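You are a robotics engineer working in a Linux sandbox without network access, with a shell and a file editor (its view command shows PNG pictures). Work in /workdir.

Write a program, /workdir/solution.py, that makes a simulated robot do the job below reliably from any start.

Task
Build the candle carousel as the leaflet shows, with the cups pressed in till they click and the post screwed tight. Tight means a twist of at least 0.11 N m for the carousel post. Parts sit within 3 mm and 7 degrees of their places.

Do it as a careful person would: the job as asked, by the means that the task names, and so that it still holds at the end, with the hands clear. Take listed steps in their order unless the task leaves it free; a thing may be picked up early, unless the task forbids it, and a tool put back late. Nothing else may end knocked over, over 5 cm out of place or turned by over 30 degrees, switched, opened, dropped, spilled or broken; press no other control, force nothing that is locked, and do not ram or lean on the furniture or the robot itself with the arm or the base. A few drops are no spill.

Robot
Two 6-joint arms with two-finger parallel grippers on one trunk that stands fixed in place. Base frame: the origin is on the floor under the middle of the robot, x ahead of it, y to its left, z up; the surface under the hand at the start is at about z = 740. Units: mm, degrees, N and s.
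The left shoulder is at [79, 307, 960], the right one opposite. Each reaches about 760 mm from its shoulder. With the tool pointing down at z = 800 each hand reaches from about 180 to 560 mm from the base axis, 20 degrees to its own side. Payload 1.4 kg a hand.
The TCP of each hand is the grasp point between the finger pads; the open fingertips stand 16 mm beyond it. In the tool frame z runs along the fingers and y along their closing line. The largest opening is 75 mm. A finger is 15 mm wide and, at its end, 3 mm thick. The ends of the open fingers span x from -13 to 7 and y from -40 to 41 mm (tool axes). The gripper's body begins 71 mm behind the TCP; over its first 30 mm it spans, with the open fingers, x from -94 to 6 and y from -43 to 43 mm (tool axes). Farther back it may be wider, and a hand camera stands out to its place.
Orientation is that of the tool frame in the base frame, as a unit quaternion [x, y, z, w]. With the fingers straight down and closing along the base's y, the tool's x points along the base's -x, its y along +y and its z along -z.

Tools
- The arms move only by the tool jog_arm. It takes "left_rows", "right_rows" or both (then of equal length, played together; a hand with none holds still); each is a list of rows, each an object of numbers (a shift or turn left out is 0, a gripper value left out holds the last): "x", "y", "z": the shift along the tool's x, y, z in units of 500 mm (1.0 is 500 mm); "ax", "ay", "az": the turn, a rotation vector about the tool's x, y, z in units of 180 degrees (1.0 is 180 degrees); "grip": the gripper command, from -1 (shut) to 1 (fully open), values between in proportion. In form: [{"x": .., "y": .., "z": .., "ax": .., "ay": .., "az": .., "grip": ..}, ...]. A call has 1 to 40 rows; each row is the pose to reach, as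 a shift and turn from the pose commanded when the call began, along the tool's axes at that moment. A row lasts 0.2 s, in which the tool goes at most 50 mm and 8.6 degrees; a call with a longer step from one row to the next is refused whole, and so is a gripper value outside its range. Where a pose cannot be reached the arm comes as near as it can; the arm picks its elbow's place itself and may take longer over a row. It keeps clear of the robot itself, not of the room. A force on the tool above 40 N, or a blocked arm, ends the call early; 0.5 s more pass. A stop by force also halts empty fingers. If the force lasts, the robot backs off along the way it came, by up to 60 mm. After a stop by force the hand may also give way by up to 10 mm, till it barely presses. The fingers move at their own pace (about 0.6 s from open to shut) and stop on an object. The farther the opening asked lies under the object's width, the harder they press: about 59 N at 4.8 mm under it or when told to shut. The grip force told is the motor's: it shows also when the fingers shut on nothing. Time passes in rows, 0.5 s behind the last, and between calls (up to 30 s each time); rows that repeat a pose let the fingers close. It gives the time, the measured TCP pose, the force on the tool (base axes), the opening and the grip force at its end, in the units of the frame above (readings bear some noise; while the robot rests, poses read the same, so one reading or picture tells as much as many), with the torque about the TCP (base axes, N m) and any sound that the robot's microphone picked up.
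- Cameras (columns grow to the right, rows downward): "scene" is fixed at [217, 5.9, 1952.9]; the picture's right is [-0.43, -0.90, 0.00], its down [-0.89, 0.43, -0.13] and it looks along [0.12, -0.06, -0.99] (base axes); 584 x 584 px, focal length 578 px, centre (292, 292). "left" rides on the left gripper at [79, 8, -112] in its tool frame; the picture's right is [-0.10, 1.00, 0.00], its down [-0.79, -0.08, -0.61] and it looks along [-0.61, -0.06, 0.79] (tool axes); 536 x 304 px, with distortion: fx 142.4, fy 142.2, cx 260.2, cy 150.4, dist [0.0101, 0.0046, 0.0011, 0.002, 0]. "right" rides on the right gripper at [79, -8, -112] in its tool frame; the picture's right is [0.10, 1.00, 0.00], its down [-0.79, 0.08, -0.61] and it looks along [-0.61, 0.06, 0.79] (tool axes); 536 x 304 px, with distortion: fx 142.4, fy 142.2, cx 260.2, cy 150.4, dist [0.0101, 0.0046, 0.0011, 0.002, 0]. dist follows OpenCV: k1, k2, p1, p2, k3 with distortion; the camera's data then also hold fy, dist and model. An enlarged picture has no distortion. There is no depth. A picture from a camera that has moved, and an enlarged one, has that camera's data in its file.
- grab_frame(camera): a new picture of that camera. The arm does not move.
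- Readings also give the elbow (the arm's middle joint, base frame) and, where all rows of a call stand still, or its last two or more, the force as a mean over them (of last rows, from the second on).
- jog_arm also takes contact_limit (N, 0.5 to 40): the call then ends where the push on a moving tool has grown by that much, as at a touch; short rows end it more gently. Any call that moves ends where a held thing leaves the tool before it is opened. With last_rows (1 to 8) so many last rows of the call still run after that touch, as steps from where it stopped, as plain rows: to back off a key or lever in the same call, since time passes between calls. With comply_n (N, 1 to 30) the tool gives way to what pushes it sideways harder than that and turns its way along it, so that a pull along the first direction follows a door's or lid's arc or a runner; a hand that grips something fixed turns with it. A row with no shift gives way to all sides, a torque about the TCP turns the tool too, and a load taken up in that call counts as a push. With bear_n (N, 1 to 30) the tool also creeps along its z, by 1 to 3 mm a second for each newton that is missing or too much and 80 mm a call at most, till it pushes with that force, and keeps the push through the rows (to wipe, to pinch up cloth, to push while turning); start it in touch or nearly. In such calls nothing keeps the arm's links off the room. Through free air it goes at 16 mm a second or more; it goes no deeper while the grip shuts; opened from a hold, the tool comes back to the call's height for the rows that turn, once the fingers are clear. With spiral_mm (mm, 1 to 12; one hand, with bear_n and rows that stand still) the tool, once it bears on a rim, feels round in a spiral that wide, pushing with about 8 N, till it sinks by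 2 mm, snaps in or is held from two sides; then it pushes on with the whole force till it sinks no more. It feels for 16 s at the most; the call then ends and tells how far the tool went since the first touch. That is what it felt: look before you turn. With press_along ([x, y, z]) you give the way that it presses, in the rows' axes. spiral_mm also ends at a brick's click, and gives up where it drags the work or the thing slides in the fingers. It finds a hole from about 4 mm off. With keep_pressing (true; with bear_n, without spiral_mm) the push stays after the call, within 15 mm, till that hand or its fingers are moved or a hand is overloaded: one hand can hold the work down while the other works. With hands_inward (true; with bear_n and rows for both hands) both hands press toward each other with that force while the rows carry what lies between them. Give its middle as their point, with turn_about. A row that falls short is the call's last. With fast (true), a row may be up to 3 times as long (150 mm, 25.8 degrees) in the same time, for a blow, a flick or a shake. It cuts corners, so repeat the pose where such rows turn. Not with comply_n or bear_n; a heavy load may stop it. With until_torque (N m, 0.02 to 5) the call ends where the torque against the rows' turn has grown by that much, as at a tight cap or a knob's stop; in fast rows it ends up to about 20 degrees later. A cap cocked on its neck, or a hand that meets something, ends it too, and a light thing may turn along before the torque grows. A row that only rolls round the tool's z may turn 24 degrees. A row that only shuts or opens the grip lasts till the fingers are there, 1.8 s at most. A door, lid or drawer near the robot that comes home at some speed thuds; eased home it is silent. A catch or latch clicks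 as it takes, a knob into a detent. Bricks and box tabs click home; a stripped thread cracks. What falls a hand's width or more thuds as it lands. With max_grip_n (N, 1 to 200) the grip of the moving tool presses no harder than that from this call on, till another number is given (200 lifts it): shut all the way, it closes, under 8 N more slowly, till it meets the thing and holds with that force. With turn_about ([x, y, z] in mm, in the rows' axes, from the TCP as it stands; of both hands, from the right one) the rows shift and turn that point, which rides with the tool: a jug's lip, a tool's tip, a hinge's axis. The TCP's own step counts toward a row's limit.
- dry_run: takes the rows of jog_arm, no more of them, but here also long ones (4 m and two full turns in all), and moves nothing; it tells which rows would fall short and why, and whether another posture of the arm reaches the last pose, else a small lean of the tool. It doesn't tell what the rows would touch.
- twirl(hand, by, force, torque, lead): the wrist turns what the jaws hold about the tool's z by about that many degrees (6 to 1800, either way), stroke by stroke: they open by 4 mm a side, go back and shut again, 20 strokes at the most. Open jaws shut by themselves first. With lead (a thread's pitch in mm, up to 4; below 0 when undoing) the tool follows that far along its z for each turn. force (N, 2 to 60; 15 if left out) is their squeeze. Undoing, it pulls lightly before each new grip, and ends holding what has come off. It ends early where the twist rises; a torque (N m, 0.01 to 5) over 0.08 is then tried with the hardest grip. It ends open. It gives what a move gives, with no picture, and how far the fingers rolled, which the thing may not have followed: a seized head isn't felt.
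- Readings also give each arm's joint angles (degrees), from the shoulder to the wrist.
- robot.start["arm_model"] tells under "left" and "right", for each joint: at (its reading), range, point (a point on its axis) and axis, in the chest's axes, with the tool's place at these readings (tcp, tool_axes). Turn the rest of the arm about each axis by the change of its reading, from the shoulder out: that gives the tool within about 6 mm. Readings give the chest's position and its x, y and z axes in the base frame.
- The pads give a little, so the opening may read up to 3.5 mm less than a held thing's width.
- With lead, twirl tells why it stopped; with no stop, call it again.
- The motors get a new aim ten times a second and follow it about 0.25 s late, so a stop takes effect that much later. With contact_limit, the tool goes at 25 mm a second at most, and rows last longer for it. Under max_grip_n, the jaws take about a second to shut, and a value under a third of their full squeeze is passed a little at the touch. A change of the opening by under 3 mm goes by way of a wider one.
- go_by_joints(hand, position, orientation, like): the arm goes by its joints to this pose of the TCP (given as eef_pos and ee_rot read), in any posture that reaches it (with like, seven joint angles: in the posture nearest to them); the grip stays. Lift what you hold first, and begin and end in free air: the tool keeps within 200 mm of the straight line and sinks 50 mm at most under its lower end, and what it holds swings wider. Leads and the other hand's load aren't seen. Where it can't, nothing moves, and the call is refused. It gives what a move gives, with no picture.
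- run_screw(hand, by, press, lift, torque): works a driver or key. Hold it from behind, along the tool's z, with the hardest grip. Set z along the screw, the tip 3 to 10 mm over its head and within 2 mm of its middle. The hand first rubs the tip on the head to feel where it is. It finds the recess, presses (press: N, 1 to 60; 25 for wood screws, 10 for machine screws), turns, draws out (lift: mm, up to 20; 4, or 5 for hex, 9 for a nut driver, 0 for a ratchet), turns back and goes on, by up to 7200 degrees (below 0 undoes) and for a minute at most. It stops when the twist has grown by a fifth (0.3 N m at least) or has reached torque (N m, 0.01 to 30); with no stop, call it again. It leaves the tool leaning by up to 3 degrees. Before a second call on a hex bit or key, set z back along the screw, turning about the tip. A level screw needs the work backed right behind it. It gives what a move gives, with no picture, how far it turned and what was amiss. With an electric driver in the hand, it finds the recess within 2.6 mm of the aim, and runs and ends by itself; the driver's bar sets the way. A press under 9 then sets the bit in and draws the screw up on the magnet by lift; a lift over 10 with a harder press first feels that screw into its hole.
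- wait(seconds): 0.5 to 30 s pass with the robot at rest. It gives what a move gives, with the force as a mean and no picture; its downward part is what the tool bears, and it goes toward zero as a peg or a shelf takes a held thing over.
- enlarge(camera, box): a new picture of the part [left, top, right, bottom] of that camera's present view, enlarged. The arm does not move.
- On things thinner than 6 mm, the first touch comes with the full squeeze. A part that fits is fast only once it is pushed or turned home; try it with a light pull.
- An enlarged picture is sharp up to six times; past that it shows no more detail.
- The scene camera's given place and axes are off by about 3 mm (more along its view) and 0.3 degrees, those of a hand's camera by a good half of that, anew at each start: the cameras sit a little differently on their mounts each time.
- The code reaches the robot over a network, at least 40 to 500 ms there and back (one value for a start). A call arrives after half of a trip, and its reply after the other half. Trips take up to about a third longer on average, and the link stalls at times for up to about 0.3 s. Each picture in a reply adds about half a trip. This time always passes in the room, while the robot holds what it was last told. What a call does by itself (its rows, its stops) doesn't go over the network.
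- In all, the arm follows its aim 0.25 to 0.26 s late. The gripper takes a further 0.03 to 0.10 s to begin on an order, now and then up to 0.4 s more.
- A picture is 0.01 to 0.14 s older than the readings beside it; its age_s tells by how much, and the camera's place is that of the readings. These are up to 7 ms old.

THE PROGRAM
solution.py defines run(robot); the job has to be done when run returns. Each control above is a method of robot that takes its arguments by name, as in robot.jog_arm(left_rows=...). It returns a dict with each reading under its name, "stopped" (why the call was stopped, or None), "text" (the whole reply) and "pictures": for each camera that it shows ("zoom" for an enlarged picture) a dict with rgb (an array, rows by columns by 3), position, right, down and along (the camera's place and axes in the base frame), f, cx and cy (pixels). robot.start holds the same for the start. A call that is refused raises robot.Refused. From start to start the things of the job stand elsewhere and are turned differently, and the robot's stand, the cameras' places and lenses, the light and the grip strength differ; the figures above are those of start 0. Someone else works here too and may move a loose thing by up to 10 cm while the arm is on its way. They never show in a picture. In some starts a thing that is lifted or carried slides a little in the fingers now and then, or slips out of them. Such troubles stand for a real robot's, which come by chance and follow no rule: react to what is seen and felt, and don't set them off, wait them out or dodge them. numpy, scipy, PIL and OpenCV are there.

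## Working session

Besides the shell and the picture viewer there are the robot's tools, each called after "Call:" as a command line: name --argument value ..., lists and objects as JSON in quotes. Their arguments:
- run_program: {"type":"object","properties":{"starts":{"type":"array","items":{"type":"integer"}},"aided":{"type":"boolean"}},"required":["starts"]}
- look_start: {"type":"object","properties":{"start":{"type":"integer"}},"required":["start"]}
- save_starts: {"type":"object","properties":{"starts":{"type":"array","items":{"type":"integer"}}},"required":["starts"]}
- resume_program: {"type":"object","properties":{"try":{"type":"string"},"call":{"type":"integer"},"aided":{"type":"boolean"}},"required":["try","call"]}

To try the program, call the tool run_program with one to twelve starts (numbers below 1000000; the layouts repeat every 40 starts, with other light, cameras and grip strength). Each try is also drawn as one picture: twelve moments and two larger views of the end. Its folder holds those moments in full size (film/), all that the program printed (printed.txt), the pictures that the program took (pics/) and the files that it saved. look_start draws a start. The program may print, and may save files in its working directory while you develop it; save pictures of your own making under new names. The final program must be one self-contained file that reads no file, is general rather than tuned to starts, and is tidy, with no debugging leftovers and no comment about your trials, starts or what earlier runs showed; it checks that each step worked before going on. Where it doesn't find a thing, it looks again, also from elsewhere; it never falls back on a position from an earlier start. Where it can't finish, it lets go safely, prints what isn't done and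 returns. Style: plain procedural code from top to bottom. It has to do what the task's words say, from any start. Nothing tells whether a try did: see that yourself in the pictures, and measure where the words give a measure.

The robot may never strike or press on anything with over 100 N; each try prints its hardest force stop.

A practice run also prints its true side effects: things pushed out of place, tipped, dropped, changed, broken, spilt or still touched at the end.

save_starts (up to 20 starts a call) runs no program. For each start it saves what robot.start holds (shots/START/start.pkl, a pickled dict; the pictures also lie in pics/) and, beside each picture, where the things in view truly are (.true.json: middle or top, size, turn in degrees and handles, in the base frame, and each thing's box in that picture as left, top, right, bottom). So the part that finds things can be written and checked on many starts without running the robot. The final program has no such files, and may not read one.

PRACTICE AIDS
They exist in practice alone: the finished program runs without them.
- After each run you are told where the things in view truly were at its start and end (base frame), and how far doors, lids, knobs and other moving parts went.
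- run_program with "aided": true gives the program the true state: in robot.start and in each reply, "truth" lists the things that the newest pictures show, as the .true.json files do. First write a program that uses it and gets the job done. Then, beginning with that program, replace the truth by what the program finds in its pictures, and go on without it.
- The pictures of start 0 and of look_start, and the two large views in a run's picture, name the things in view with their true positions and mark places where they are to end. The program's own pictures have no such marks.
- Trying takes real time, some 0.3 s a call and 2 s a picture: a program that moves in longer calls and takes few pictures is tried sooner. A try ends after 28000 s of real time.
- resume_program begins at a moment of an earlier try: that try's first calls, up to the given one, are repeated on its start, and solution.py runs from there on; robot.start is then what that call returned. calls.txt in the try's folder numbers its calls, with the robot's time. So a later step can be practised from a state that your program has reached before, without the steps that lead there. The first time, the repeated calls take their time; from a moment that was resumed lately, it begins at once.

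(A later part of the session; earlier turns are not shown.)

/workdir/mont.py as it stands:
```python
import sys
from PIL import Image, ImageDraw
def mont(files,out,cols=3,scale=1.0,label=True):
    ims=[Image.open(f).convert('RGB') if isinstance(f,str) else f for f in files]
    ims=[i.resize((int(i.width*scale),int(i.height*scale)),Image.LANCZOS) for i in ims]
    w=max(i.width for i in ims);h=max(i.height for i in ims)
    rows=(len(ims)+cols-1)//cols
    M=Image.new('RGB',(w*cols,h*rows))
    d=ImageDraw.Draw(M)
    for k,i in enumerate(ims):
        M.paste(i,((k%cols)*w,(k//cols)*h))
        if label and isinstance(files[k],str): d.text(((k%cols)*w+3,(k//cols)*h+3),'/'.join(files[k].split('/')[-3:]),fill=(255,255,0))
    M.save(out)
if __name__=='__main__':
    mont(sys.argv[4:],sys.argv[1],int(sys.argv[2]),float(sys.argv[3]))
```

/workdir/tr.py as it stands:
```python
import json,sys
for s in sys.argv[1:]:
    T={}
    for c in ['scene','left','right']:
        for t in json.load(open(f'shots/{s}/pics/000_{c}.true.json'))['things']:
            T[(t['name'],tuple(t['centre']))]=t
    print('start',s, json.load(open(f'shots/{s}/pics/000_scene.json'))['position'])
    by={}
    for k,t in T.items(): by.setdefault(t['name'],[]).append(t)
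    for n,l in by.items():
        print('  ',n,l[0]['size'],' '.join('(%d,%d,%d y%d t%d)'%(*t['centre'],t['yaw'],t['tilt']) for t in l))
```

View /workdir/v/a.png

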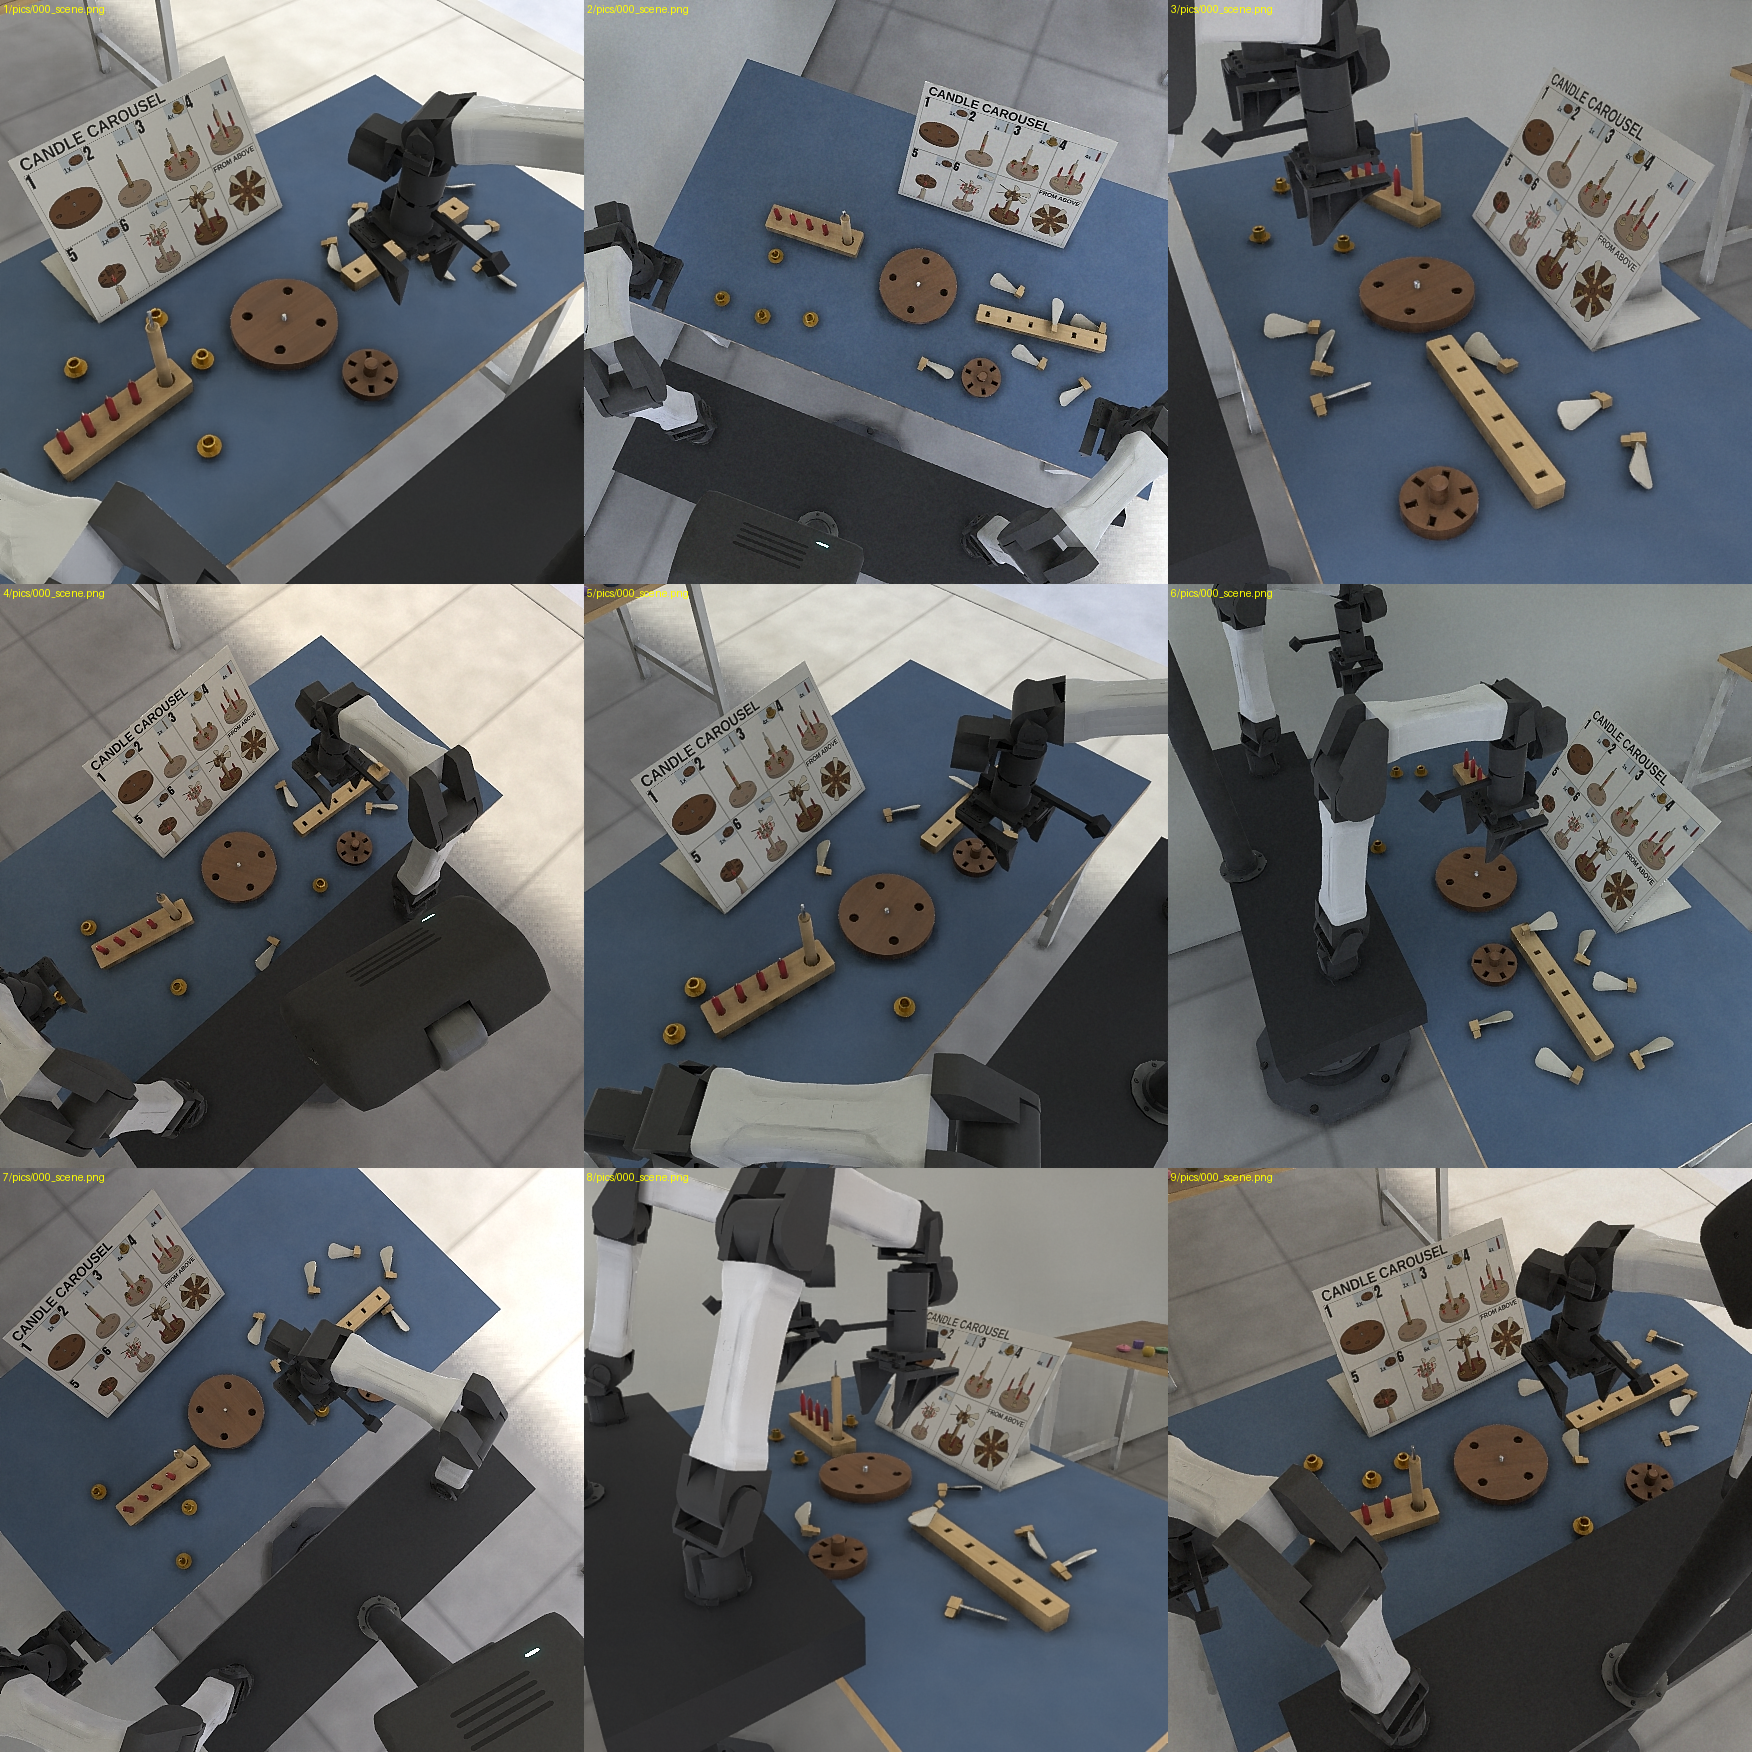

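```bash
cd /workdir; python3 mont.py v/a.png 4 0.8 shots/{10,11,12,13,14,15,16,17,18,19}/pics/000_scene.png; python3 tr.py 10 11 12 13 14 15 16 17 18 19; python3 - <<'EOF'
import pickle,numpy as np
for s in range(20):
    d=pickle.load(open(f'shots/{s}/start.pkl','rb'))
    p=d['pictures']
    print(s,d['chest position'],d['chest axes'][0],d['left_eef_pos'],d['right_eef_pos'],p['scene']['f'],p['scene']['rgb'].shape,p['left']['f'],p['left']['rgb'].shape,p['left']['dist'])
EOF
```

```text
start 10 [143.7, 150.6, 2159.4]
   carousel base [180.0, 180.0, 33.0] (515,-123,756 y-91 t0)
   small red candle [13.0, 13.0, 81.0] (548,276,788 y-104 t0) (538,237,788 y-104 t0) (529,199,788 y-104 t0) (519,160,788 y-104 t0)
   rotor hub [88.0, 88.0, 44.0] (424,-341,762 y1 t0)
   rotor vane [80.0, 32.0, 35.0] (637,24,750 y-21 t76) (638,-137,750 y74 t76) (463,-556,750 y-43 t76) (438,-465,750 y-54 t76) (609,-382,750 y-151 t76) (564,-577,750 y-14 t76)
   candle cup [36.0, 36.0, 28.0] (411,62,754 y-93 t0) (359,-180,754 y100 t0) (327,54,754 y4 t0) (381,276,754 y131 t0)
start 11 [101.1, -805.2, 1521.5]
   carousel base [180.0, 180.0, 33.0] (441,66,756 y-17 t0)
   small red candle [13.0, 13.0, 81.0] (455,458,788 y-91 t0) (454,418,788 y-91 t0) (453,378,788 y-91 t0) (453,338,788 y-91 t0)
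   rotor hub [88.0, 88.0, 44.0] (369,-126,762 y144 t0)
   rotor vane [80.0, 32.0, 35.0] (591,104,750 y57 t76) (545,-459,750 y-58 t76) (547,-137,750 y-100 t76) (607,-233,750 y-55 t76) (385,-261,750 y53 t76) (549,-318,750 y-61 t76)
   candle cup [36.0, 36.0, 28.0] (283,114,754 y-6 t0) (574,450,754 y35 t0) (260,42,754 y-117 t0) (523,298,754 y-1 t0)
start 12 [229.9, 7.6, 1878.6]
   carousel base [180.0, 180.0, 33.0] (389,17,756 y-172 t0)
   small red candle [13.0, 13.0, 81.0] (510,360,788 y-90 t0) (510,320,788 y-90 t0) (510,280,788 y-90 t0) (510,240,788 y-90 t0)
   rotor hub [88.0, 88.0, 44.0] (363,-231,762 y-165 t0)
   rotor vane [80.0, 32.0, 35.0] (607,-44,750 y38 t76) (393,-458,750 y-90 t76) (569,-166,750 y82 t76) (508,-306,753 y101 t15) (607,-270,750 y-9 t76) (530,-423,750 y102 t76)
   candle cup [36.0, 36.0, 28.0] (545,86,754 y109 t0) (591,395,754 y-97 t0) (387,367,754 y92 t0) (669,260,754 y59 t0)
start 13 [132.6, -104.3, 1960.8]
   carousel base [180.0, 180.0, 33.0] (488,-104,756 y-171 t0)
   small red candle [13.0, 13.0, 81.0] (420,232,788 y-105 t0) (410,193,788 y-105 t0) (399,155,788 y-105 t0) (388,116,788 y-105 t0)
   rotor hub [88.0, 88.0, 44.0] (301,-247,762 y30 t0)
   rotor vane [80.0, 32.0, 35.0] (248,-64,750 y-120 t76) (319,-98,750 y111 t76) (468,-595,750 y16 t76) (365,-512,750 y-122 t76) (231,-364,750 y74 t76) (561,-435,750 y-91 t76)
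   candle cup [36.0, 36.0, 28.0] (222,224,754 y121 t0) (507,183,754 y74 t0) (536,322,754 y154 t0) (529,97,754 y-138 t0)
start 14 [-23.1, -1013.7, 2265.1]
   carousel base [180.0, 180.0, 33.0] (414,33,756 y-74 t0)
   small red candle [13.0, 13.0, 81.0] (562,373,788 y-96 t0) (557,334,788 y-96 t0) (553,294,788 y-96 t0) (549,254,788 y-96 t0)
   rotor hub [88.0, 88.0, 44.0] (372,-218,762 y162 t0)
   rotor vane [80.0, 32.0, 35.0] (613,-212,751 y119 t144) (394,-417,750 y-169 t76) (623,-67,750 y-35 t76) (637,-418,750 y-95 t76) (420,-334,750 y-33 t76) (485,-456,750 y-98 t76)
   candle cup [36.0, 36.0, 28.0] (362,345,754 y-110 t0) (384,226,754 y-111 t0) (725,259,754 y122 t0) (450,434,754 y74 t0)
start 15 [36.6, -1031.9, 1325.0]
   carousel base [180.0, 180.0, 33.0] (405,-68,756 y7 t0)
   small red candle [13.0, 13.0, 81.0] (325,257,788 y-80 t0) (332,218,788 y-80 t0) (339,179,788 y-80 t0) (347,139,788 y-80 t0)
   rotor hub [88.0, 88.0, 44.0] (209,-241,762 y-24 t0)
   rotor vane [80.0, 32.0, 35.0] (227,-411,750 y144 t76) (509,-376,750 y-67 t76) (364,-235,750 y48 t76) (343,-582,750 y-5 t76) (251,-488,750 y-171 t76) (500,-494,750 y-64 t76)
   candle cup [36.0, 36.0, 28.0] (174,369,754 y0 t0) (223,285,754 y85 t0) (241,156,754 y77 t0) (190,3,754 y92 t0)
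start 16 [-351.9, -1900.8, 2064.1]
   carousel base [180.0, 180.0, 33.0] (358,5,756 y91 t0)
   small red candle [13.0, 13.0, 81.0] (427,338,788 y-88 t0) (429,298,788 y-88 t0) (430,258,788 y-88 t0) (431,218,788 y-88 t0)
   rotor hub [88.0, 88.0, 44.0] (230,-296,762 y-93 t0)
   rotor vane [80.0, 32.0, 35.0] (253,-398,750 y-17 t76) (353,-555,750 y-153 t76) (408,-399,750 y-121 t76) (489,-394,750 y48 t76) (509,-319,750 y-29 t76) (379,-466,770 y-4 t3)
   candle cup [36.0, 36.0, 28.0] (274,242,754 y135 t0) (490,78,754 y32 t0) (188,193,754 y-176 t0) (251,-155,754 y53 t0)
start 17 [119.8, 557.8, 1768.9]
   carousel base [180.0, 180.0, 33.0] (594,56,756 y-83 t0)
   small red candle [13.0, 13.0, 81.0] (498,402,788 y-114 t0) (482,365,788 y-114 t0) (466,329,788 y-114 t0) (450,292,788 y-114 t0)
   rotor hub [88.0, 88.0, 44.0] (394,-86,762 y24 t0)
   rotor vane [80.0, 32.0, 35.0] (423,67,750 y144 t76) (529,-444,750 y122 t76) (630,-108,750 y75 t76) (648,-334,750 y-90 t76) (577,-251,750 y-113 t76) (421,-251,750 y-73 t76)
   candle cup [36.0, 36.0, 28.0] (317,45,754 y-118 t0) (637,327,754 y126 t0) (691,495,754 y89 t0) (329,300,754 y-27 t0)
start 18 [252.7, -888.9, 1401.0]
   carousel base [180.0, 180.0, 33.0] (488,-84,756 y5 t0)
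   small red candle [13.0, 13.0, 81.0] (571,254,788 y-101 t0) (563,215,788 y-101 t0) (555,176,788 y-101 t0) (548,137,788 y-101 t0)
   rotor hub [88.0, 88.0, 44.0] (423,-247,762 y-79 t0)
   rotor vane [80.0, 32.0, 35.0] (382,-364,750 y-81 t76) (483,-410,750 y101 t76) (462,-516,750 y-145 t76) (603,-367,750 y-162 t76) (617,-462,750 y97 t76) (655,-211,750 y-2 t76)
   candle cup [36.0, 36.0, 28.0] (482,365,754 y131 t0) (313,335,754 y85 t0) (635,-19,754 y-44 t0) (320,70,754 y-7 t0)
start 19 [-183.7, -1109.4, 1633.0]
   carousel base [180.0, 180.0, 33.0] (413,-74,756 y-93 t0)
   small red candle [13.0, 13.0, 81.0] (440,334,788 y-88 t0) (442,294,788 y-88 t0) (444,254,788 y-88 t0) (446,214,788 y-88 t0)
   rotor hub [88.0, 88.0, 44.0] (271,-253,762 y-44 t0)
   rotor vane [80.0, 32.0, 35.0] (549,-356,750 y-21 t76) (386,59,750 y163 t76) (324,-400,750 y-167 t76) (545,-139,750 y58 t76) (401,-559,750 y142 t76) (552,-404,750 y-22 t76)
   candle cup [36.0, 36.0, 28.0] (349,364,754 y-160 t0) (357,248,754 y-92 t0) (225,237,754 y64 t0) (233,-50,754 y-2 t0)
0 [0.1, -0.2, 959.9] [1.0, -0.0002, 0.0] [298.0, 404.2, 960.8] [360.6, -300.9, 962.6] 578.2 (584, 584, 3) 142.4 (304, 536, 3) [0.0101 0.0046 0.0011 0.002  0.    ]
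1 [-0.0, -0.1, 959.8] [1.0, -0.0002, 0.0] [287.9, 426.4, 984.3] [333.2, -204.2, 962.3] 706.4 (584, 584, 3) 142.4 (304, 536, 3) [0.0101 0.0046 0.0011 0.002  0.    ]
2 [0.1, 0.1, 959.9] [1.0, -0.0002, 0.0] [247.4, 481.3, 962.2] [275.0, -445.4, 998.1] 641.9 (584, 584, 3) 142.4 (304, 536, 3) [0.0101 0.0046 0.0011 0.002  0.    ]
3 [0.1, 0.0, 960.0] [1.0, -0.0002, 0.0] [302.8, 139.0, 1012.6] [322.5, -88.2, 962.9] 721.3 (584, 584, 3) 142.4 (304, 536, 3) [0.0101 0.0046 0.0011 0.002  0.    ]
4 [0.2, -0.0, 959.9] [1.0, -0.0002, 0.0] [310.1, 366.8, 960.2] [318.1, -328.8, 962.9] 499.5 (584, 584, 3) 142.4 (304, 536, 3) [0.0101 0.0046 0.0011 0.002  0.    ]
5 [-0.0, 0.1, 959.9] [1.0, -0.0002, 0.0] [268.7, 457.0, 961.4] [303.8, -138.9, 985.2] 603.6 (584, 584, 3) 142.4 (304, 536, 3) [0.0101 0.0046 0.0011 0.002  0.    ]
6 [0.1, 0.0, 960.0] [1.0, 0.0, 0.0] [297.4, 404.6, 962.3] [339.3, -263.1, 1003.4] 535.3 (584, 584, 3) 142.4 (304, 536, 3) [0.0101 0.0046 0.0011 0.002  0.    ]
7 [-0.1, 0.1, 960.1] [1.0, -0.0002, 0.0] [268.0, 450.8, 994.7] [338.9, -202.6, 962.8] 509.9 (584, 584, 3) 142.4 (304, 536, 3) [0.0101 0.0046 0.0011 0.002  0.    ]
8 [0.1, 0.1, 959.8] [1.0, -0.0002, 0.0] [312.9, 113.6, 962.3] [353.5, -177.4, 961.7] 538.3 (584, 584, 3) 142.4 (304, 536, 3) [0.0101 0.0046 0.0011 0.002  0.    ]
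9 [-0.0, 0.1, 959.9] [1.0, -0.0002, 0.0] [280.5, 436.9, 960.5] [300.7, -145.4, 998.1] 611.6 (584, 584, 3) 142.4 (304, 536, 3) [0.0101 0.0046 0.0011 0.002  0.    ]
10 [0.1, -0.1, 960.2] [1.0, -0.0002, 0.0] [321.3, 90.0, 962.3] [295.9, -147.9, 962.6] 802.3 (584, 584, 3) 142.4 (304, 536, 3) [0.0101 0.0046 0.0011 0.002  0.    ]
11 [-0.0, 0.1, 959.8] [1.0, -0.0002, 0.0] [283.4, 179.0, 1019.9] [265.7, -62.4, 1002.4] 572.3 (584, 584, 3) 142.4 (304, 536, 3) [0.0101 0.0046 0.0011 0.002  0.    ]
12 [0.0, 0.1, 959.9] [1.0, -0.0002, 0.0] [247.7, 478.9, 961.8] [306.4, -130.6, 962.7] 570.7 (584, 584, 3) 142.4 (304, 536, 3) [0.0101 0.0046 0.0011 0.002  0.    ]
13 [-0.1, 0.1, 959.9] [1.0, -0.0002, 0.0] [278.0, 442.2, 961.8] [366.3, -228.0, 962.6] 471.7 (584, 584, 3) 142.4 (304, 536, 3) [0.0101 0.0046 0.0011 0.002  0.    ]
14 [-0.1, 0.1, 960.2] [1.0, 0.0, 0.0] [236.4, 492.6, 985.9] [281.2, -431.2, 983.2] 802.3 (584, 584, 3) 142.4 (304, 536, 3) [0.0101 0.0046 0.0011 0.002  0.    ]
15 [-0.0, 0.1, 959.9] [1.0, -0.0002, 0.0] [270.2, 51.5, 963.5] [305.3, -249.8, 1001.3] 770.2 (584, 584, 3) 142.4 (304, 536, 3) [0.0101 0.0046 0.0011 0.002  0.    ]
16 [0.0, -0.1, 960.0] [1.0, -0.0002, 0.0] [286.4, 422.8, 985.3] [341.8, -197.7, 963.0] 802.3 (584, 584, 3) 142.4 (304, 536, 3) [0.0101 0.0046 0.0011 0.002  0.    ]
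17 [-0.0, -0.1, 960.1] [1.0, 0.0, 0.0] [232.8, 494.6, 962.3] [319.0, -97.2, 962.7] 541.5 (584, 584, 3) 142.4 (304, 536, 3) [0.0101 0.0046 0.0011 0.002  0.    ]
18 [0.1, -0.1, 959.9] [1.0, -0.0002, 0.0] [308.0, 132.2, 962.7] [294.7, -158.1, 999.2] 619.3 (584, 584, 3) 142.4 (304, 536, 3) [0.0101 0.0046 0.0011 0.002  0.    ]
19 [-0.1, -0.0, 960.0] [1.0, -0.0002, 0.0] [304.9, 141.3, 962.3] [313.7, -121.5, 993.9] 802.3 (584, 584, 3) 142.4 (304, 536, 3) [0.0101 0.0046 0.0011 0.002  0.    ]
```

View /workdir/v/a.png

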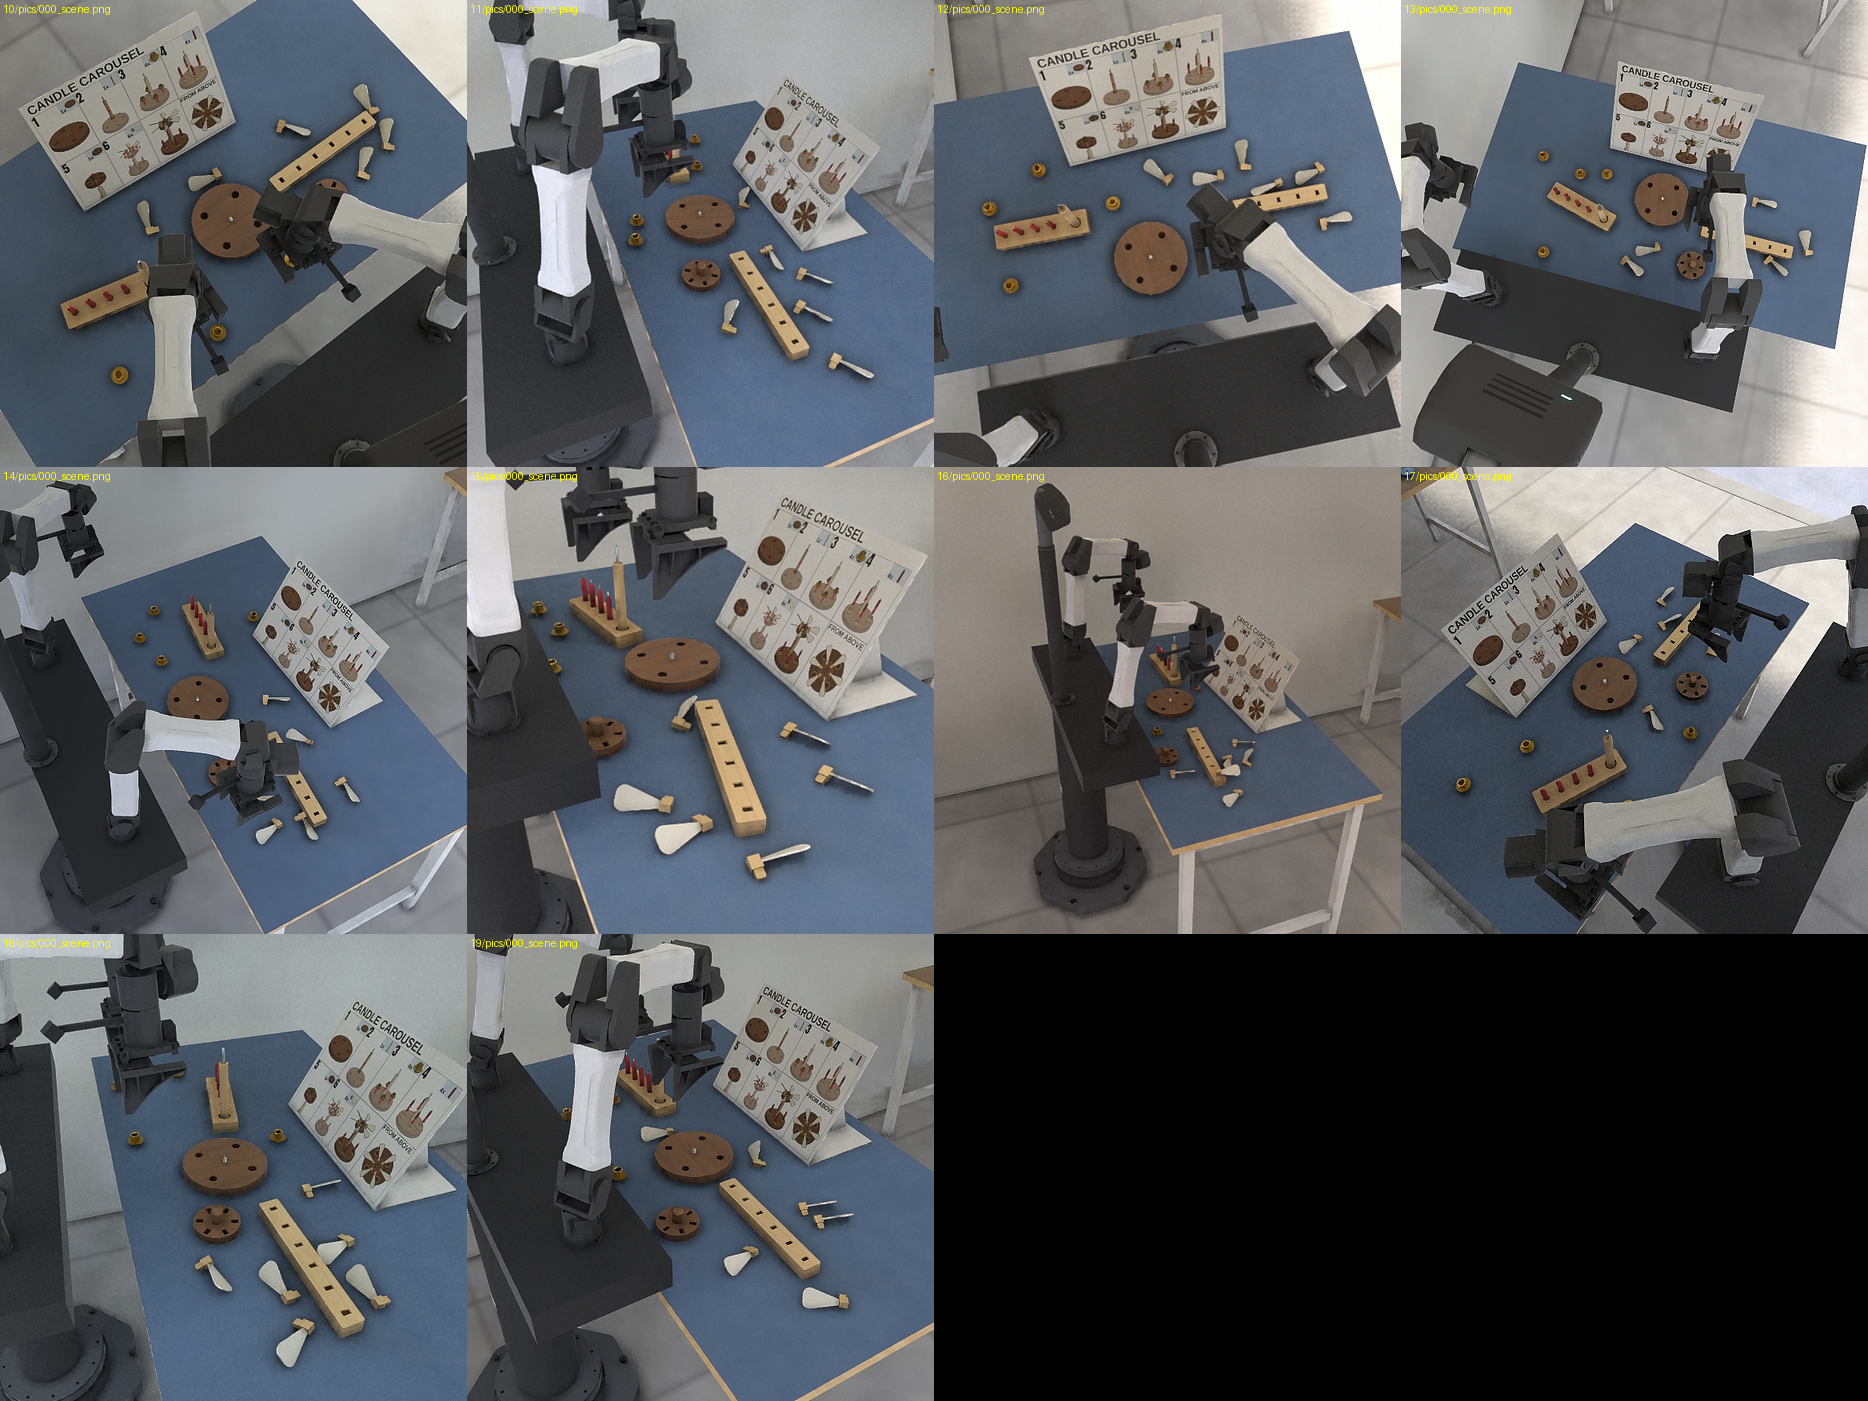

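```bash
cd /workdir; cat > solution.py <<'EOF'
import numpy as np, time
from scipy.spatial.transform import Rotation as Rot
def show(r):
    print(r['text']); print('keys',[k for k in r], {k:v['rgb'].shape for k,v in r.get('pictures',{}).items()}, r['stopped']); print('---')
def run(robot):
    r=robot.jog_arm(right_rows=[dict(z=0.02*i) for i in range(1,4)]); show(r)
    r=robot.wait(seconds=1); show(r)
    r=robot.jog_arm(right_rows=[dict(y=0.002)]); show(r)
    r=robot.jog_arm(right_rows=[dict(y=0.002)]); show(r)
    r=robot.jog_arm(right_rows=[dict(y=0.002)]); show(r)
    r=robot.jog_arm(right_rows=[dict(grip=-1)]); show(r)
    r=robot.dry_run(right_rows=[dict(x=-0.5),dict(x=-1.0)]); show(r)
    r=robot.go_by_joints(hand='right',position=[360,-170,900],orientation=[0,1,0,0]); show(r)
    r=robot.grab_frame(camera='right'); show(r); print({k:v for k,v in r['pictures']['right'].items() if k!='rgb'})
    r=robot.enlarge(camera='right',box=[160,60,360,200]); show(r); print({k:v for k,v in r['pictures']['zoom'].items() if k!='rgb'})
    r=robot.enlarge(camera='right',box=[0,0,536,304]); show(r); print({k:v for k,v in r['pictures']['zoom'].items() if k!='rgb'})
    r=robot.enlarge(camera='right',box=[0,0,150,150]); show(r); print({k:v for k,v in r['pictures']['zoom'].items() if k!='rgb'})
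    r=robot.enlarge(camera='right',box=[215,130,305,181]); show(r); print({k:v for k,v in r['pictures']['zoom'].items() if k!='rgb'})
    r=robot.enlarge(camera='right',box=[230.5,130.5,260.5,160.5]); show(r); print({k:v for k,v in r['pictures']['zoom'].items() if k!='rgb'})
    r=robot.grab_frame(camera='scene'); show(r)
EOF
```

```text
(no output)
```

Call:
run_program --starts '[0]'

```text
start 0: the program ran to its end; ended at 13 s after 15 calls; force stops 0; side effects: none; picture: runs/003_start0/film.png
truly, at the start (base frame, mm): carousel base middle [369.0, -172.0, 756.0], turned 15.0 degrees; small red candle middle [451.0, 220.0, 788.0], turned -109.0 degrees; small red candle middle [438.0, 182.0, 788.0], turned -109.0 degrees; small red candle middle [425.0, 145.0, 788.0], turned -109.0 degrees; small red candle middle [413.0, 107.0, 788.0], turned -109.0 degrees; rotor hub middle [326.0, -535.0, 762.0], turned -116.0 degrees; rotor vane middle [504.0, -337.0, 770.0], turned 0.0 degrees; rotor vane middle [423.0, -615.0, 750.0], turned 62.0 degrees; rotor vane middle [554.0, -455.0, 750.0], turned -167.0 degrees; rotor vane middle [611.0, -288.0, 750.0], turned 26.0 degrees; rotor vane middle [366.0, -365.0, 750.0], turned 78.0 degrees; rotor vane middle [573.0, -609.0, 750.0], turned -29.0 degrees; candle cup middle [284.0, 120.0, 754.0], turned -8.0 degrees; candle cup middle [606.0, -103.0, 754.0], turned -114.0 degrees; candle cup middle [645.0, 92.0, 754.0], turned 111.0 degrees; candle cup middle [589.0, -170.0, 754.0], turned 166.0 degrees
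truly, at the end (base frame, mm): carousel base middle [369.0, -172.0, 756.0], turned 15.0 degrees; small red candle middle [451.0, 220.0, 788.0], turned -109.0 degrees; small red candle middle [438.0, 182.0, 788.0], turned -109.0 degrees; small red candle middle [425.0, 145.0, 788.0], turned -109.0 degrees; small red candle middle [413.0, 107.0, 788.0], turned -109.0 degrees; rotor hub middle [326.0, -535.0, 762.0], turned -116.0 degrees; rotor vane middle [504.0, -337.0, 770.0], turned 0.0 degrees; rotor vane middle [423.0, -615.0, 750.0], turned 62.0 degrees; rotor vane middle [554.0, -455.0, 750.0], turned -167.0 degrees; rotor vane middle [611.0, -288.0, 750.0], turned 26.0 degrees; rotor vane middle [366.0, -365.0, 750.0], turned 78.0 degrees; rotor vane middle [573.0, -609.0, 750.0], turned -29.0 degrees; candle cup middle [284.0, 120.0, 754.0], turned -8.0 degrees; candle cup middle [606.0, -103.0, 754.0], turned -114.0 degrees; candle cup middle [645.0, 92.0, 754.0], turned 111.0 degrees; candle cup middle [589.0, -170.0, 754.0], turned 166.0 degrees
, 'pictures'] {} None
---
taken
keys ['stopped', 'text', 'taken', 'pictures'] {'right': (304, 536, 3)} None
---
{'position': array([ 280.5, -179. , 1013.4]), 'right': array([-0.1019,  0.9948,  0.006 ]), 'down': array([0.7905, 0.0773, 0.6076]), 'along': array([ 0.6039,  0.0667, -0.7942]), 'f': 142.4, 'cx': 260.2, 'cy': 150.4, 'fy': 142.2, 'dist': array([0.0101, 0.0046, 0.0011, 0.002 , 0.    ]), 'model': 'radial', 'age_s': 0.08}
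2.19 times; it has an f, cx and cy of its own
keys ['stopped', 'text', '2.19 times; it has an f, cx and cy of its own', 'pictures'] {'zoom': (306, 536, 3)} None
---
{'position': array([ 280.5, -179. , 1013.4]), 'right': array([-0.1019,  0.9948,  0.006 ]), 'down': array([0.7905, 0.0773, 0.6076]), 'along': array([ 0.604 ,  0.0667, -0.7942]), 'f': 311.7, 'cx': 269.2, 'cy': 197.6, 'age_s': 0.067}
1.02 times; it has an f, cx and cy of its own
keys ['stopped', 'text', '1.02 times; it has an f, cx and cy of its own', 'pictures'] {'zoom': (306, 536, 3)} None
---
{'position': array([ 280.6, -179. , 1013.4]), 'right': array([-0.1019,  0.9948,  0.006 ]), 'down': array([0.7905, 0.0773, 0.6076]), 'along': array([ 0.604 ,  0.0667, -0.7941]), 'f': 145.6, 'cx': 264.1, 'cy': 152.0, 'age_s': 0.098}
2.08 times; it has an f, cx and cy of its own
keys ['stopped', 'text', '2.08 times; it has an f, cx and cy of its own', 'pictures'] {'zoom': (306, 536, 3)} None
---
{'position': array([ 280.6, -179. , 1013.4]), 'right': array([-0.1019,  0.9948,  0.006 ]), 'down': array([0.7904, 0.0773, 0.6076]), 'along': array([ 0.604 ,  0.0667, -0.7941]), 'f': 296.8, 'cx': 553.8, 'cy': 307.1, 'age_s': 0.078}
5.96 times; it has an f, cx and cy of its own
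keys ['stopped', 'text', '5.96 times; it has an f, cx and cy of its own', 'pictures'] {'zoom': (306, 536, 3)} None
---
{'position': array([ 280.6, -179. , 1013.4]), 'right': array([-0.1019,  0.9948,  0.006 ]), 'down': array([0.7904, 0.0773, 0.6077]), 'along': array([ 0.6041,  0.0667, -0.7941]), 'f': 848.8, 'cx': 269.6, 'cy': 122.9, 'age_s': 0.095}
10.19 times; it has an f, cx and cy of its own
keys ['stopped', 'text', '10.19 times; it has an f, cx and cy of its own', 'pictures'] {'zoom': (306, 536, 3)} None
---
{'position': array([ 280.6, -179. , 1013.4]), 'right': array([-0.1019,  0.9948,  0.006 ]), 'down': array([0.7904, 0.0773, 0.6077]), 'along': array([ 0.6041,  0.0667, -0.7941]), 'f': 1451.3, 'cx': 417.9, 'cy': 203.1, 'age_s': 0.065}
taken
keys ['stopped', 'text', 'taken', 'pictures'] {'scene': (584, 584, 3)} None
---
```

```bash
cd /workdir; ls runs; cat runs/*/calls.txt | tail -15; cat $(ls -d runs/* | tail -1)/printed.txt | grep -v '^left_\|^chest'
```

```text
002_start0
003_start0
1 1.3 s jog_arm
2 3.1 s wait
3 4.1 s jog_arm
4 5.2 s jog_arm
5 6.3 s jog_arm
6 7.7 s jog_arm
7 8.0 s dry_run
8 9.3 s go_by_joints
9 9.7 s grab_frame
10 10.1 s enlarge
11 10.5 s enlarge
12 11.0 s enlarge
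13 11.5 s enlarge
14 11.9 s enlarge
15 12.4 s grab_frame
time: 1.3
right_eef_pos: [360.5, -300.2, 935.0]
right_ee_rot: [-0.004, 1.0, 0.003, 0.004]
right_contact_force: [0.0, 0.2, 0.7]
right_torque: [0.04, 0.04, 0.0]
right_grip_width: 75.0
right_grasp_force: 0.1
right_joint angles: [-0.1, 16.1, 0.0, 96.4, 67.1, 89.7, -0.6]
right_elbow: [152.9, -299.9, 1214.0]
right joints allow a turn about the tool's z of: [120.0, -120.0]
keys ['stopped', 'text', 'time', 'left_eef_pos', 'left_ee_rot', 'left_contact_force', 'left_torque', 'left_grip_width', 'left_grasp_force', 'left_joint angles', 'left_elbow', 'right_eef_pos', 'right_ee_rot', 'right_contact_force', 'right_torque', 'right_grip_width', 'right_grasp_force', 'right_joint angles', 'right_elbow', "right joints allow a turn about the tool's z of", 'chest position', 'chest axes', 'pictures'] {} None
---
time: 3.1
right_eef_pos: [360.3, -300.1, 935.1]
right_ee_rot: [-0.004, 1.0, 0.003, 0.004]
right_contact_force: [0.0, 0.2, 0.3]
right_mean force: [-0.25, -0.17, 0.57]
right_torque: [-0.01, 0.0, 0.0]
right_grip_width: 75.0
right_grasp_force: 0.0
right_joint angles: [-0.1, 16.1, 0.0, 96.4, 67.1, 89.7, -0.6]
right_elbow: [152.9, -299.9, 1214.0]
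keys ['stopped', 'text', 'time', 'left_eef_pos', 'left_ee_rot', 'left_contact_force', 'left_mean force', 'left_torque', 'left_grip_width', 'left_grasp_force', 'left_joint angles', 'left_elbow', 'right_eef_pos', 'right_ee_rot', 'right_contact_force', 'right_mean force', 'right_torque', 'right_grip_width', 'right_grasp_force', 'right_joint angles', 'right_elbow', 'chest position', 'chest axes', 'pictures'] {} None
---
time: 4.1
right_eef_pos: [360.3, -300.1, 935.1]
right_ee_rot: [-0.004, 1.0, 0.003, 0.004]
right_contact_force: [-0.3, -0.5, -0.2]
right_torque: [-0.01, 0.03, -0.01]
right_grip_width: 75.0
right_grasp_force: 0.1
right_joint angles: [-0.1, 16.1, 0.0, 96.4, 67.1, 89.7, -0.6]
right_elbow: [152.9, -299.9, 1214.0]
right joints allow a turn about the tool's z of: [120.0, -120.0]
keys ['stopped', 'text', 'time', 'left_eef_pos', 'left_ee_rot', 'left_contact_force', 'left_torque', 'left_grip_width', 'left_grasp_force', 'left_joint angles', 'left_elbow', 'right_eef_pos', 'right_ee_rot', 'right_contact_force', 'right_torque', 'right_grip_width', 'right_grasp_force', 'right_joint angles', 'right_elbow', "right joints allow a turn about the tool's z of", 'chest position', 'chest axes', 'pictures'] {} None
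---
time: 5.2
right_eef_pos: [360.3, -299.3, 934.9]
right_ee_rot: [-0.004, 1.0, 0.003, 0.004]
right_contact_force: [1.4, -0.5, 0.7]
right_torque: [0.02, 0.03, 0.0]
right_grip_width: 75.0
right_grasp_force: 0.0
right_joint angles: [0.1, 16.1, 0.0, 96.4, 67.1, 89.7, -0.5]
right_elbow: [152.9, -299.9, 1214.0]
right joints allow a turn about the tool's z of: [120.0, -120.0]
keys ['stopped', 'text', 'time', 'left_eef_pos', 'left_ee_rot', 'left_contact_force', 'left_torque', 'left_grip_width', 'left_grasp_force', 'left_joint angles', 'left_elbow', 'right_eef_pos', 'right_ee_rot', 'right_contact_force', 'right_torque', 'right_grip_width', 'right_grasp_force', 'right_joint angles', 'right_elbow', "right joints allow a turn about the tool's z of", 'chest position', 'chest axes', 'pictures'] {} None
---
time: 6.3
right_eef_pos: [360.4, -298.3, 934.6]
right_ee_rot: [-0.004, 1.0, 0.002, 0.003]
right_contact_force: [-0.9, -0.5, 1.1]
right_torque: [0.01, -0.02, -0.03]
right_grip_width: 75.0
right_grasp_force: 0.0
right_joint angles: [0.2, 16.2, 0.0, 96.4, 67.1, 89.7, -0.3]
right_elbow: [154.0, -300.0, 1214.0]
right joints allow a turn about the tool's z of: [120.0, -120.0]
keys ['stopped', 'text', 'time', 'left_eef_pos', 'left_ee_rot', 'left_contact_force', 'left_torque', 'left_grip_width', 'left_grasp_force', 'left_joint angles', 'left_elbow', 'right_eef_pos', 'right_ee_rot', 'right_contact_force', 'right_torque', 'right_grip_width', 'right_grasp_force', 'right_joint angles', 'right_elbow', "right joints allow a turn about the tool's z of", 'chest position', 'chest axes', 'pictures'] {} None
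---
time: 7.7
right_eef_pos: [360.9, -298.0, 934.1]
right_ee_rot: [-0.005, 1.0, 0.004, 0.004]
right_contact_force: [0.1, 0.2, 0.8]
right_mean force: [1.82, -0.48, 0.78]
right_torque: [0.0, 0.0, 0.01]
right_grip_width: 0.0
right_grasp_force: 42.8
right_joint angles: [0.2, 16.2, 0.0, 96.4, 66.9, 89.6, -0.3]
right_elbow: [154.0, -300.0, 1214.0]
right joints allow a turn about the tool's z of: [120.0, -120.0]
keys ['stopped', 'text', 'time', 'left_eef_pos', 'left_ee_rot', 'left_contact_force', 'left_mean force', 'left_torque', 'left_grip_width', 'left_grasp_force', 'left_joint angles', 'left_elbow', 'right_eef_pos', 'right_ee_rot', 'right_contact_force', 'right_mean force', 'right_torque', 'right_grip_width', 'right_grasp_force', 'right_joint angles', 'right_elbow', "right joints allow a turn about the tool's z of", 'chest position', 'chest axes', 'pictures'] {} None
---
right hand would fall short: row 1, 2 (row 1: joint 4 at its end (1 is at the shoulder); short by 117.0 mm and 0.0 degrees; no clear posture reaches the last pose from here)
keys ['stopped', 'text', 'right hand would fall short', 'pictures'] {} None
---
time: 9.3
right_eef_pos: [357.9, -169.7, 900.3]
right_ee_rot: [-0.002, 1.0, 0.003, -0.003]
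right_contact_force: [-2.8, -1.7, 0.4]
right_torque: [0.0, 0.09, 0.06]
right_grip_width: 0.0
right_grasp_force: 42.9
right_joint angles: [20.7, 22.9, 0.0, 95.4, 62.0, 89.6, 20.5]
right_elbow: [175.0, -257.0, 1203.0]
keys ['stopped', 'text', 'time', 'left_eef_pos', 'left_ee_rot', 'left_contact_force', 'left_torque', 'left_grip_width', 'left_grasp_force', 'left_joint angles', 'left_elbow', 'right_eef_pos', 'right_ee_rot', 'right_contact_force', 'right_torque', 'right_grip_width', 'right_grasp_force', 'right_joint angles', 'right_elbow', 'chest position', 'chest axes', 'pictures'] {} None
---
taken
keys ['stopped', 'text', 'taken', 'pictures'] {'right': (304, 536, 3)} None
---
{'position': array([ 280.5, -179. , 1013.4]), 'right': array([-0.1019,  0.9948,  0.006 ]), 'down': array([0.7905, 0.0773, 0.6076]), 'along': array([ 0.6039,  0.0667, -0.7942]), 'f': 142.4, 'cx': 260.2, 'cy': 150.4, 'fy': 142.2, 'dist': array([0.0101, 0.0046, 0.0011, 0.002 , 0.    ]), 'model': 'radial', 'age_s': 0.08}
2.19 times; it has an f, cx and cy of its own
keys ['stopped', 'text', '2.19 times; it has an f, cx and cy of its own', 'pictures'] {'zoom': (306, 536, 3)} None
---
{'position': array([ 280.5, -179. , 1013.4]), 'right': array([-0.1019,  0.9948,  0.006 ]), 'down': array([0.7905, 0.0773, 0.6076]), 'along': array([ 0.604 ,  0.0667, -0.7942]), 'f': 311.7, 'cx': 269.2, 'cy': 197.6, 'age_s': 0.067}
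1.02 times; it has an f, cx and cy of its own
keys ['stopped', 'text', '1.02 times; it has an f, cx and cy of its own', 'pictures'] {'zoom': (306, 536, 3)} None
---
{'position': array([ 280.6, -179. , 1013.4]), 'right': array([-0.1019,  0.9948,  0.006 ]), 'down': array([0.7905, 0.0773, 0.6076]), 'along': array([ 0.604 ,  0.0667, -0.7941]), 'f': 145.6, 'cx': 264.1, 'cy': 152.0, 'age_s': 0.098}
2.08 times; it has an f, cx and cy of its own
keys ['stopped', 'text', '2.08 times; it has an f, cx and cy of its own', 'pictures'] {'zoom': (306, 536, 3)} None
---
{'position': array([ 280.6, -179. , 1013.4]), 'right': array([-0.1019,  0.9948,  0.006 ]), 'down': array([0.7904, 0.0773, 0.6076]), 'along': array([ 0.604 ,  0.0667, -0.7941]), 'f': 296.8, 'cx': 553.8, 'cy': 307.1, 'age_s': 0.078}
5.96 times; it has an f, cx and cy of its own
keys ['stopped', 'text', '5.96 times; it has an f, cx and cy of its own', 'pictures'] {'zoom': (306, 536, 3)} None
---
{'position': array([ 280.6, -179. , 1013.4]), 'right': array([-0.1019,  0.9948,  0.006 ]), 'down': array([0.7904, 0.0773, 0.6077]), 'along': array([ 0.6041,  0.0667, -0.7941]), 'f': 848.8, 'cx': 269.6, 'cy': 122.9, 'age_s': 0.095}
10.19 times; it has an f, cx and cy of its own
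keys ['stopped', 'text', '10.19 times; it has an f, cx and cy of its own', 'pictures'] {'zoom': (306, 536, 3)} None
---
{'position': array([ 280.6, -179. , 1013.4]), 'right': array([-0.1019,  0.9948,  0.006 ]), 'down': array([0.7904, 0.0773, 0.6077]), 'along': array([ 0.6041,  0.0667, -0.7941]), 'f': 1451.3, 'cx': 417.9, 'cy': 203.1, 'age_s': 0.065}
taken
keys ['stopped', 'text', 'taken', 'pictures'] {'scene': (584, 584, 3)} None
---
```

```bash
cd /workdir; python3 - <<'EOF'
import pickle,numpy as np
from scipy.spatial.transform import Rotation as Rot
np.set_printoptions(precision=3,suppress=True,linewidth=150)
for s in [0,1,5]:
  d=pickle.load(open(f'shots/{s}/start.pkl','rb'))
  for h in ['left','right']:
    m=d['arm_model'][h]
    at=np.array(m['at']);P=np.array(m['point']);A=np.array(m['axis']);tcp=np.array(m['tcp']);T=np.array(m['tool_axes']).T
    ref=np.array([0,0,0,90,0,90,0.])
    for j in range(7):
        if j==2: continue
        R=Rot.from_rotvec(A[j]/np.linalg.norm(A[j])*np.radians(ref[j]-at[j])).as_matrix()
        P[j+1:]=(P[j+1:]-P[j])@R.T+P[j];A[j+1:]=A[j+1:]@R.T;tcp=R@(tcp-P[j])+P[j];T=R@T
    if s==0: print(h);print(np.c_[P,A]);print(T)
    print(tcp)
    R=Rot.from_quat(d[h+'_ee_rot']).as_matrix();c=d['pictures'][h]
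    print(R.T@(c['position']-d[h+'_eef_pos']),R.T@c['right'],R.T@c['down'],R.T@c['along'])
EOF
```

```text
left
[[ 60.    300.    -40.9     0.      0.     -1.   ]
 [ 79.958 299.974   0.      0.      1.      0.   ]
 [ 79.958 299.974   0.      0.      0.      0.   ]
 [ 79.986 299.996 264.033   0.      1.      0.   ]
 [324.981 299.932 323.945   0.      1.      0.   ]
 [398.923 299.98  363.501   0.     -0.      1.   ]
 [434.187 299.939 323.972  -1.      0.      0.   ]]
[[-0.  0.  1.]
 [ 0.  1. -0.]
 [-1.  0. -0.]]
[565.254 299.974 279.994]
[  79.162    9.015 -112.571] [-0.099  0.995  0.001] [-0.786 -0.077 -0.613] [-0.61  -0.062  0.79 ]
right
[[  60.    -300.     -40.9      0.       0.       1.   ]
 [  80.    -299.927    0.       0.       1.       0.   ]
 [  80.    -299.927    0.       0.       0.       0.   ]
 [  79.996 -299.963  264.037    0.       1.      -0.   ]
 [ 325.008 -299.939  323.994    0.       1.      -0.   ]
 [ 399.009 -299.994  363.521    0.      -0.      -1.   ]
 [ 434.31  -300.044  323.941    1.      -0.       0.   ]]
[[-0.  0.  1.]
 [-0.  1. -0.]
 [-1. -0.  0.]]
[ 565.289 -299.987  279.974]
[  77.895   -8.    -112.621] [0.096 0.995 0.001] [-0.788  0.076 -0.612] [-0.609  0.058  0.791]
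[565.301 300.    279.921]
[  78.035    7.961 -112.901] [-0.098  0.995  0.   ] [-0.787 -0.078 -0.612] [-0.609 -0.06   0.791]
[ 565.264 -299.93   279.945]
[  79.514   -7.916 -112.695] [0.097 0.995 0.   ] [-0.787  0.077 -0.612] [-0.609  0.059  0.791]
[565.236 300.029 279.914]
[  80.015    7.414 -112.87 ] [-0.1    0.995 -0.001] [-0.786 -0.079 -0.614] [-0.611 -0.061  0.79 ]
[ 565.246 -300.049  279.928]
[  78.186   -6.655 -112.656] [0.097 0.995 0.001] [-0.787  0.078 -0.612] [-0.61   0.058  0.79 ]
```

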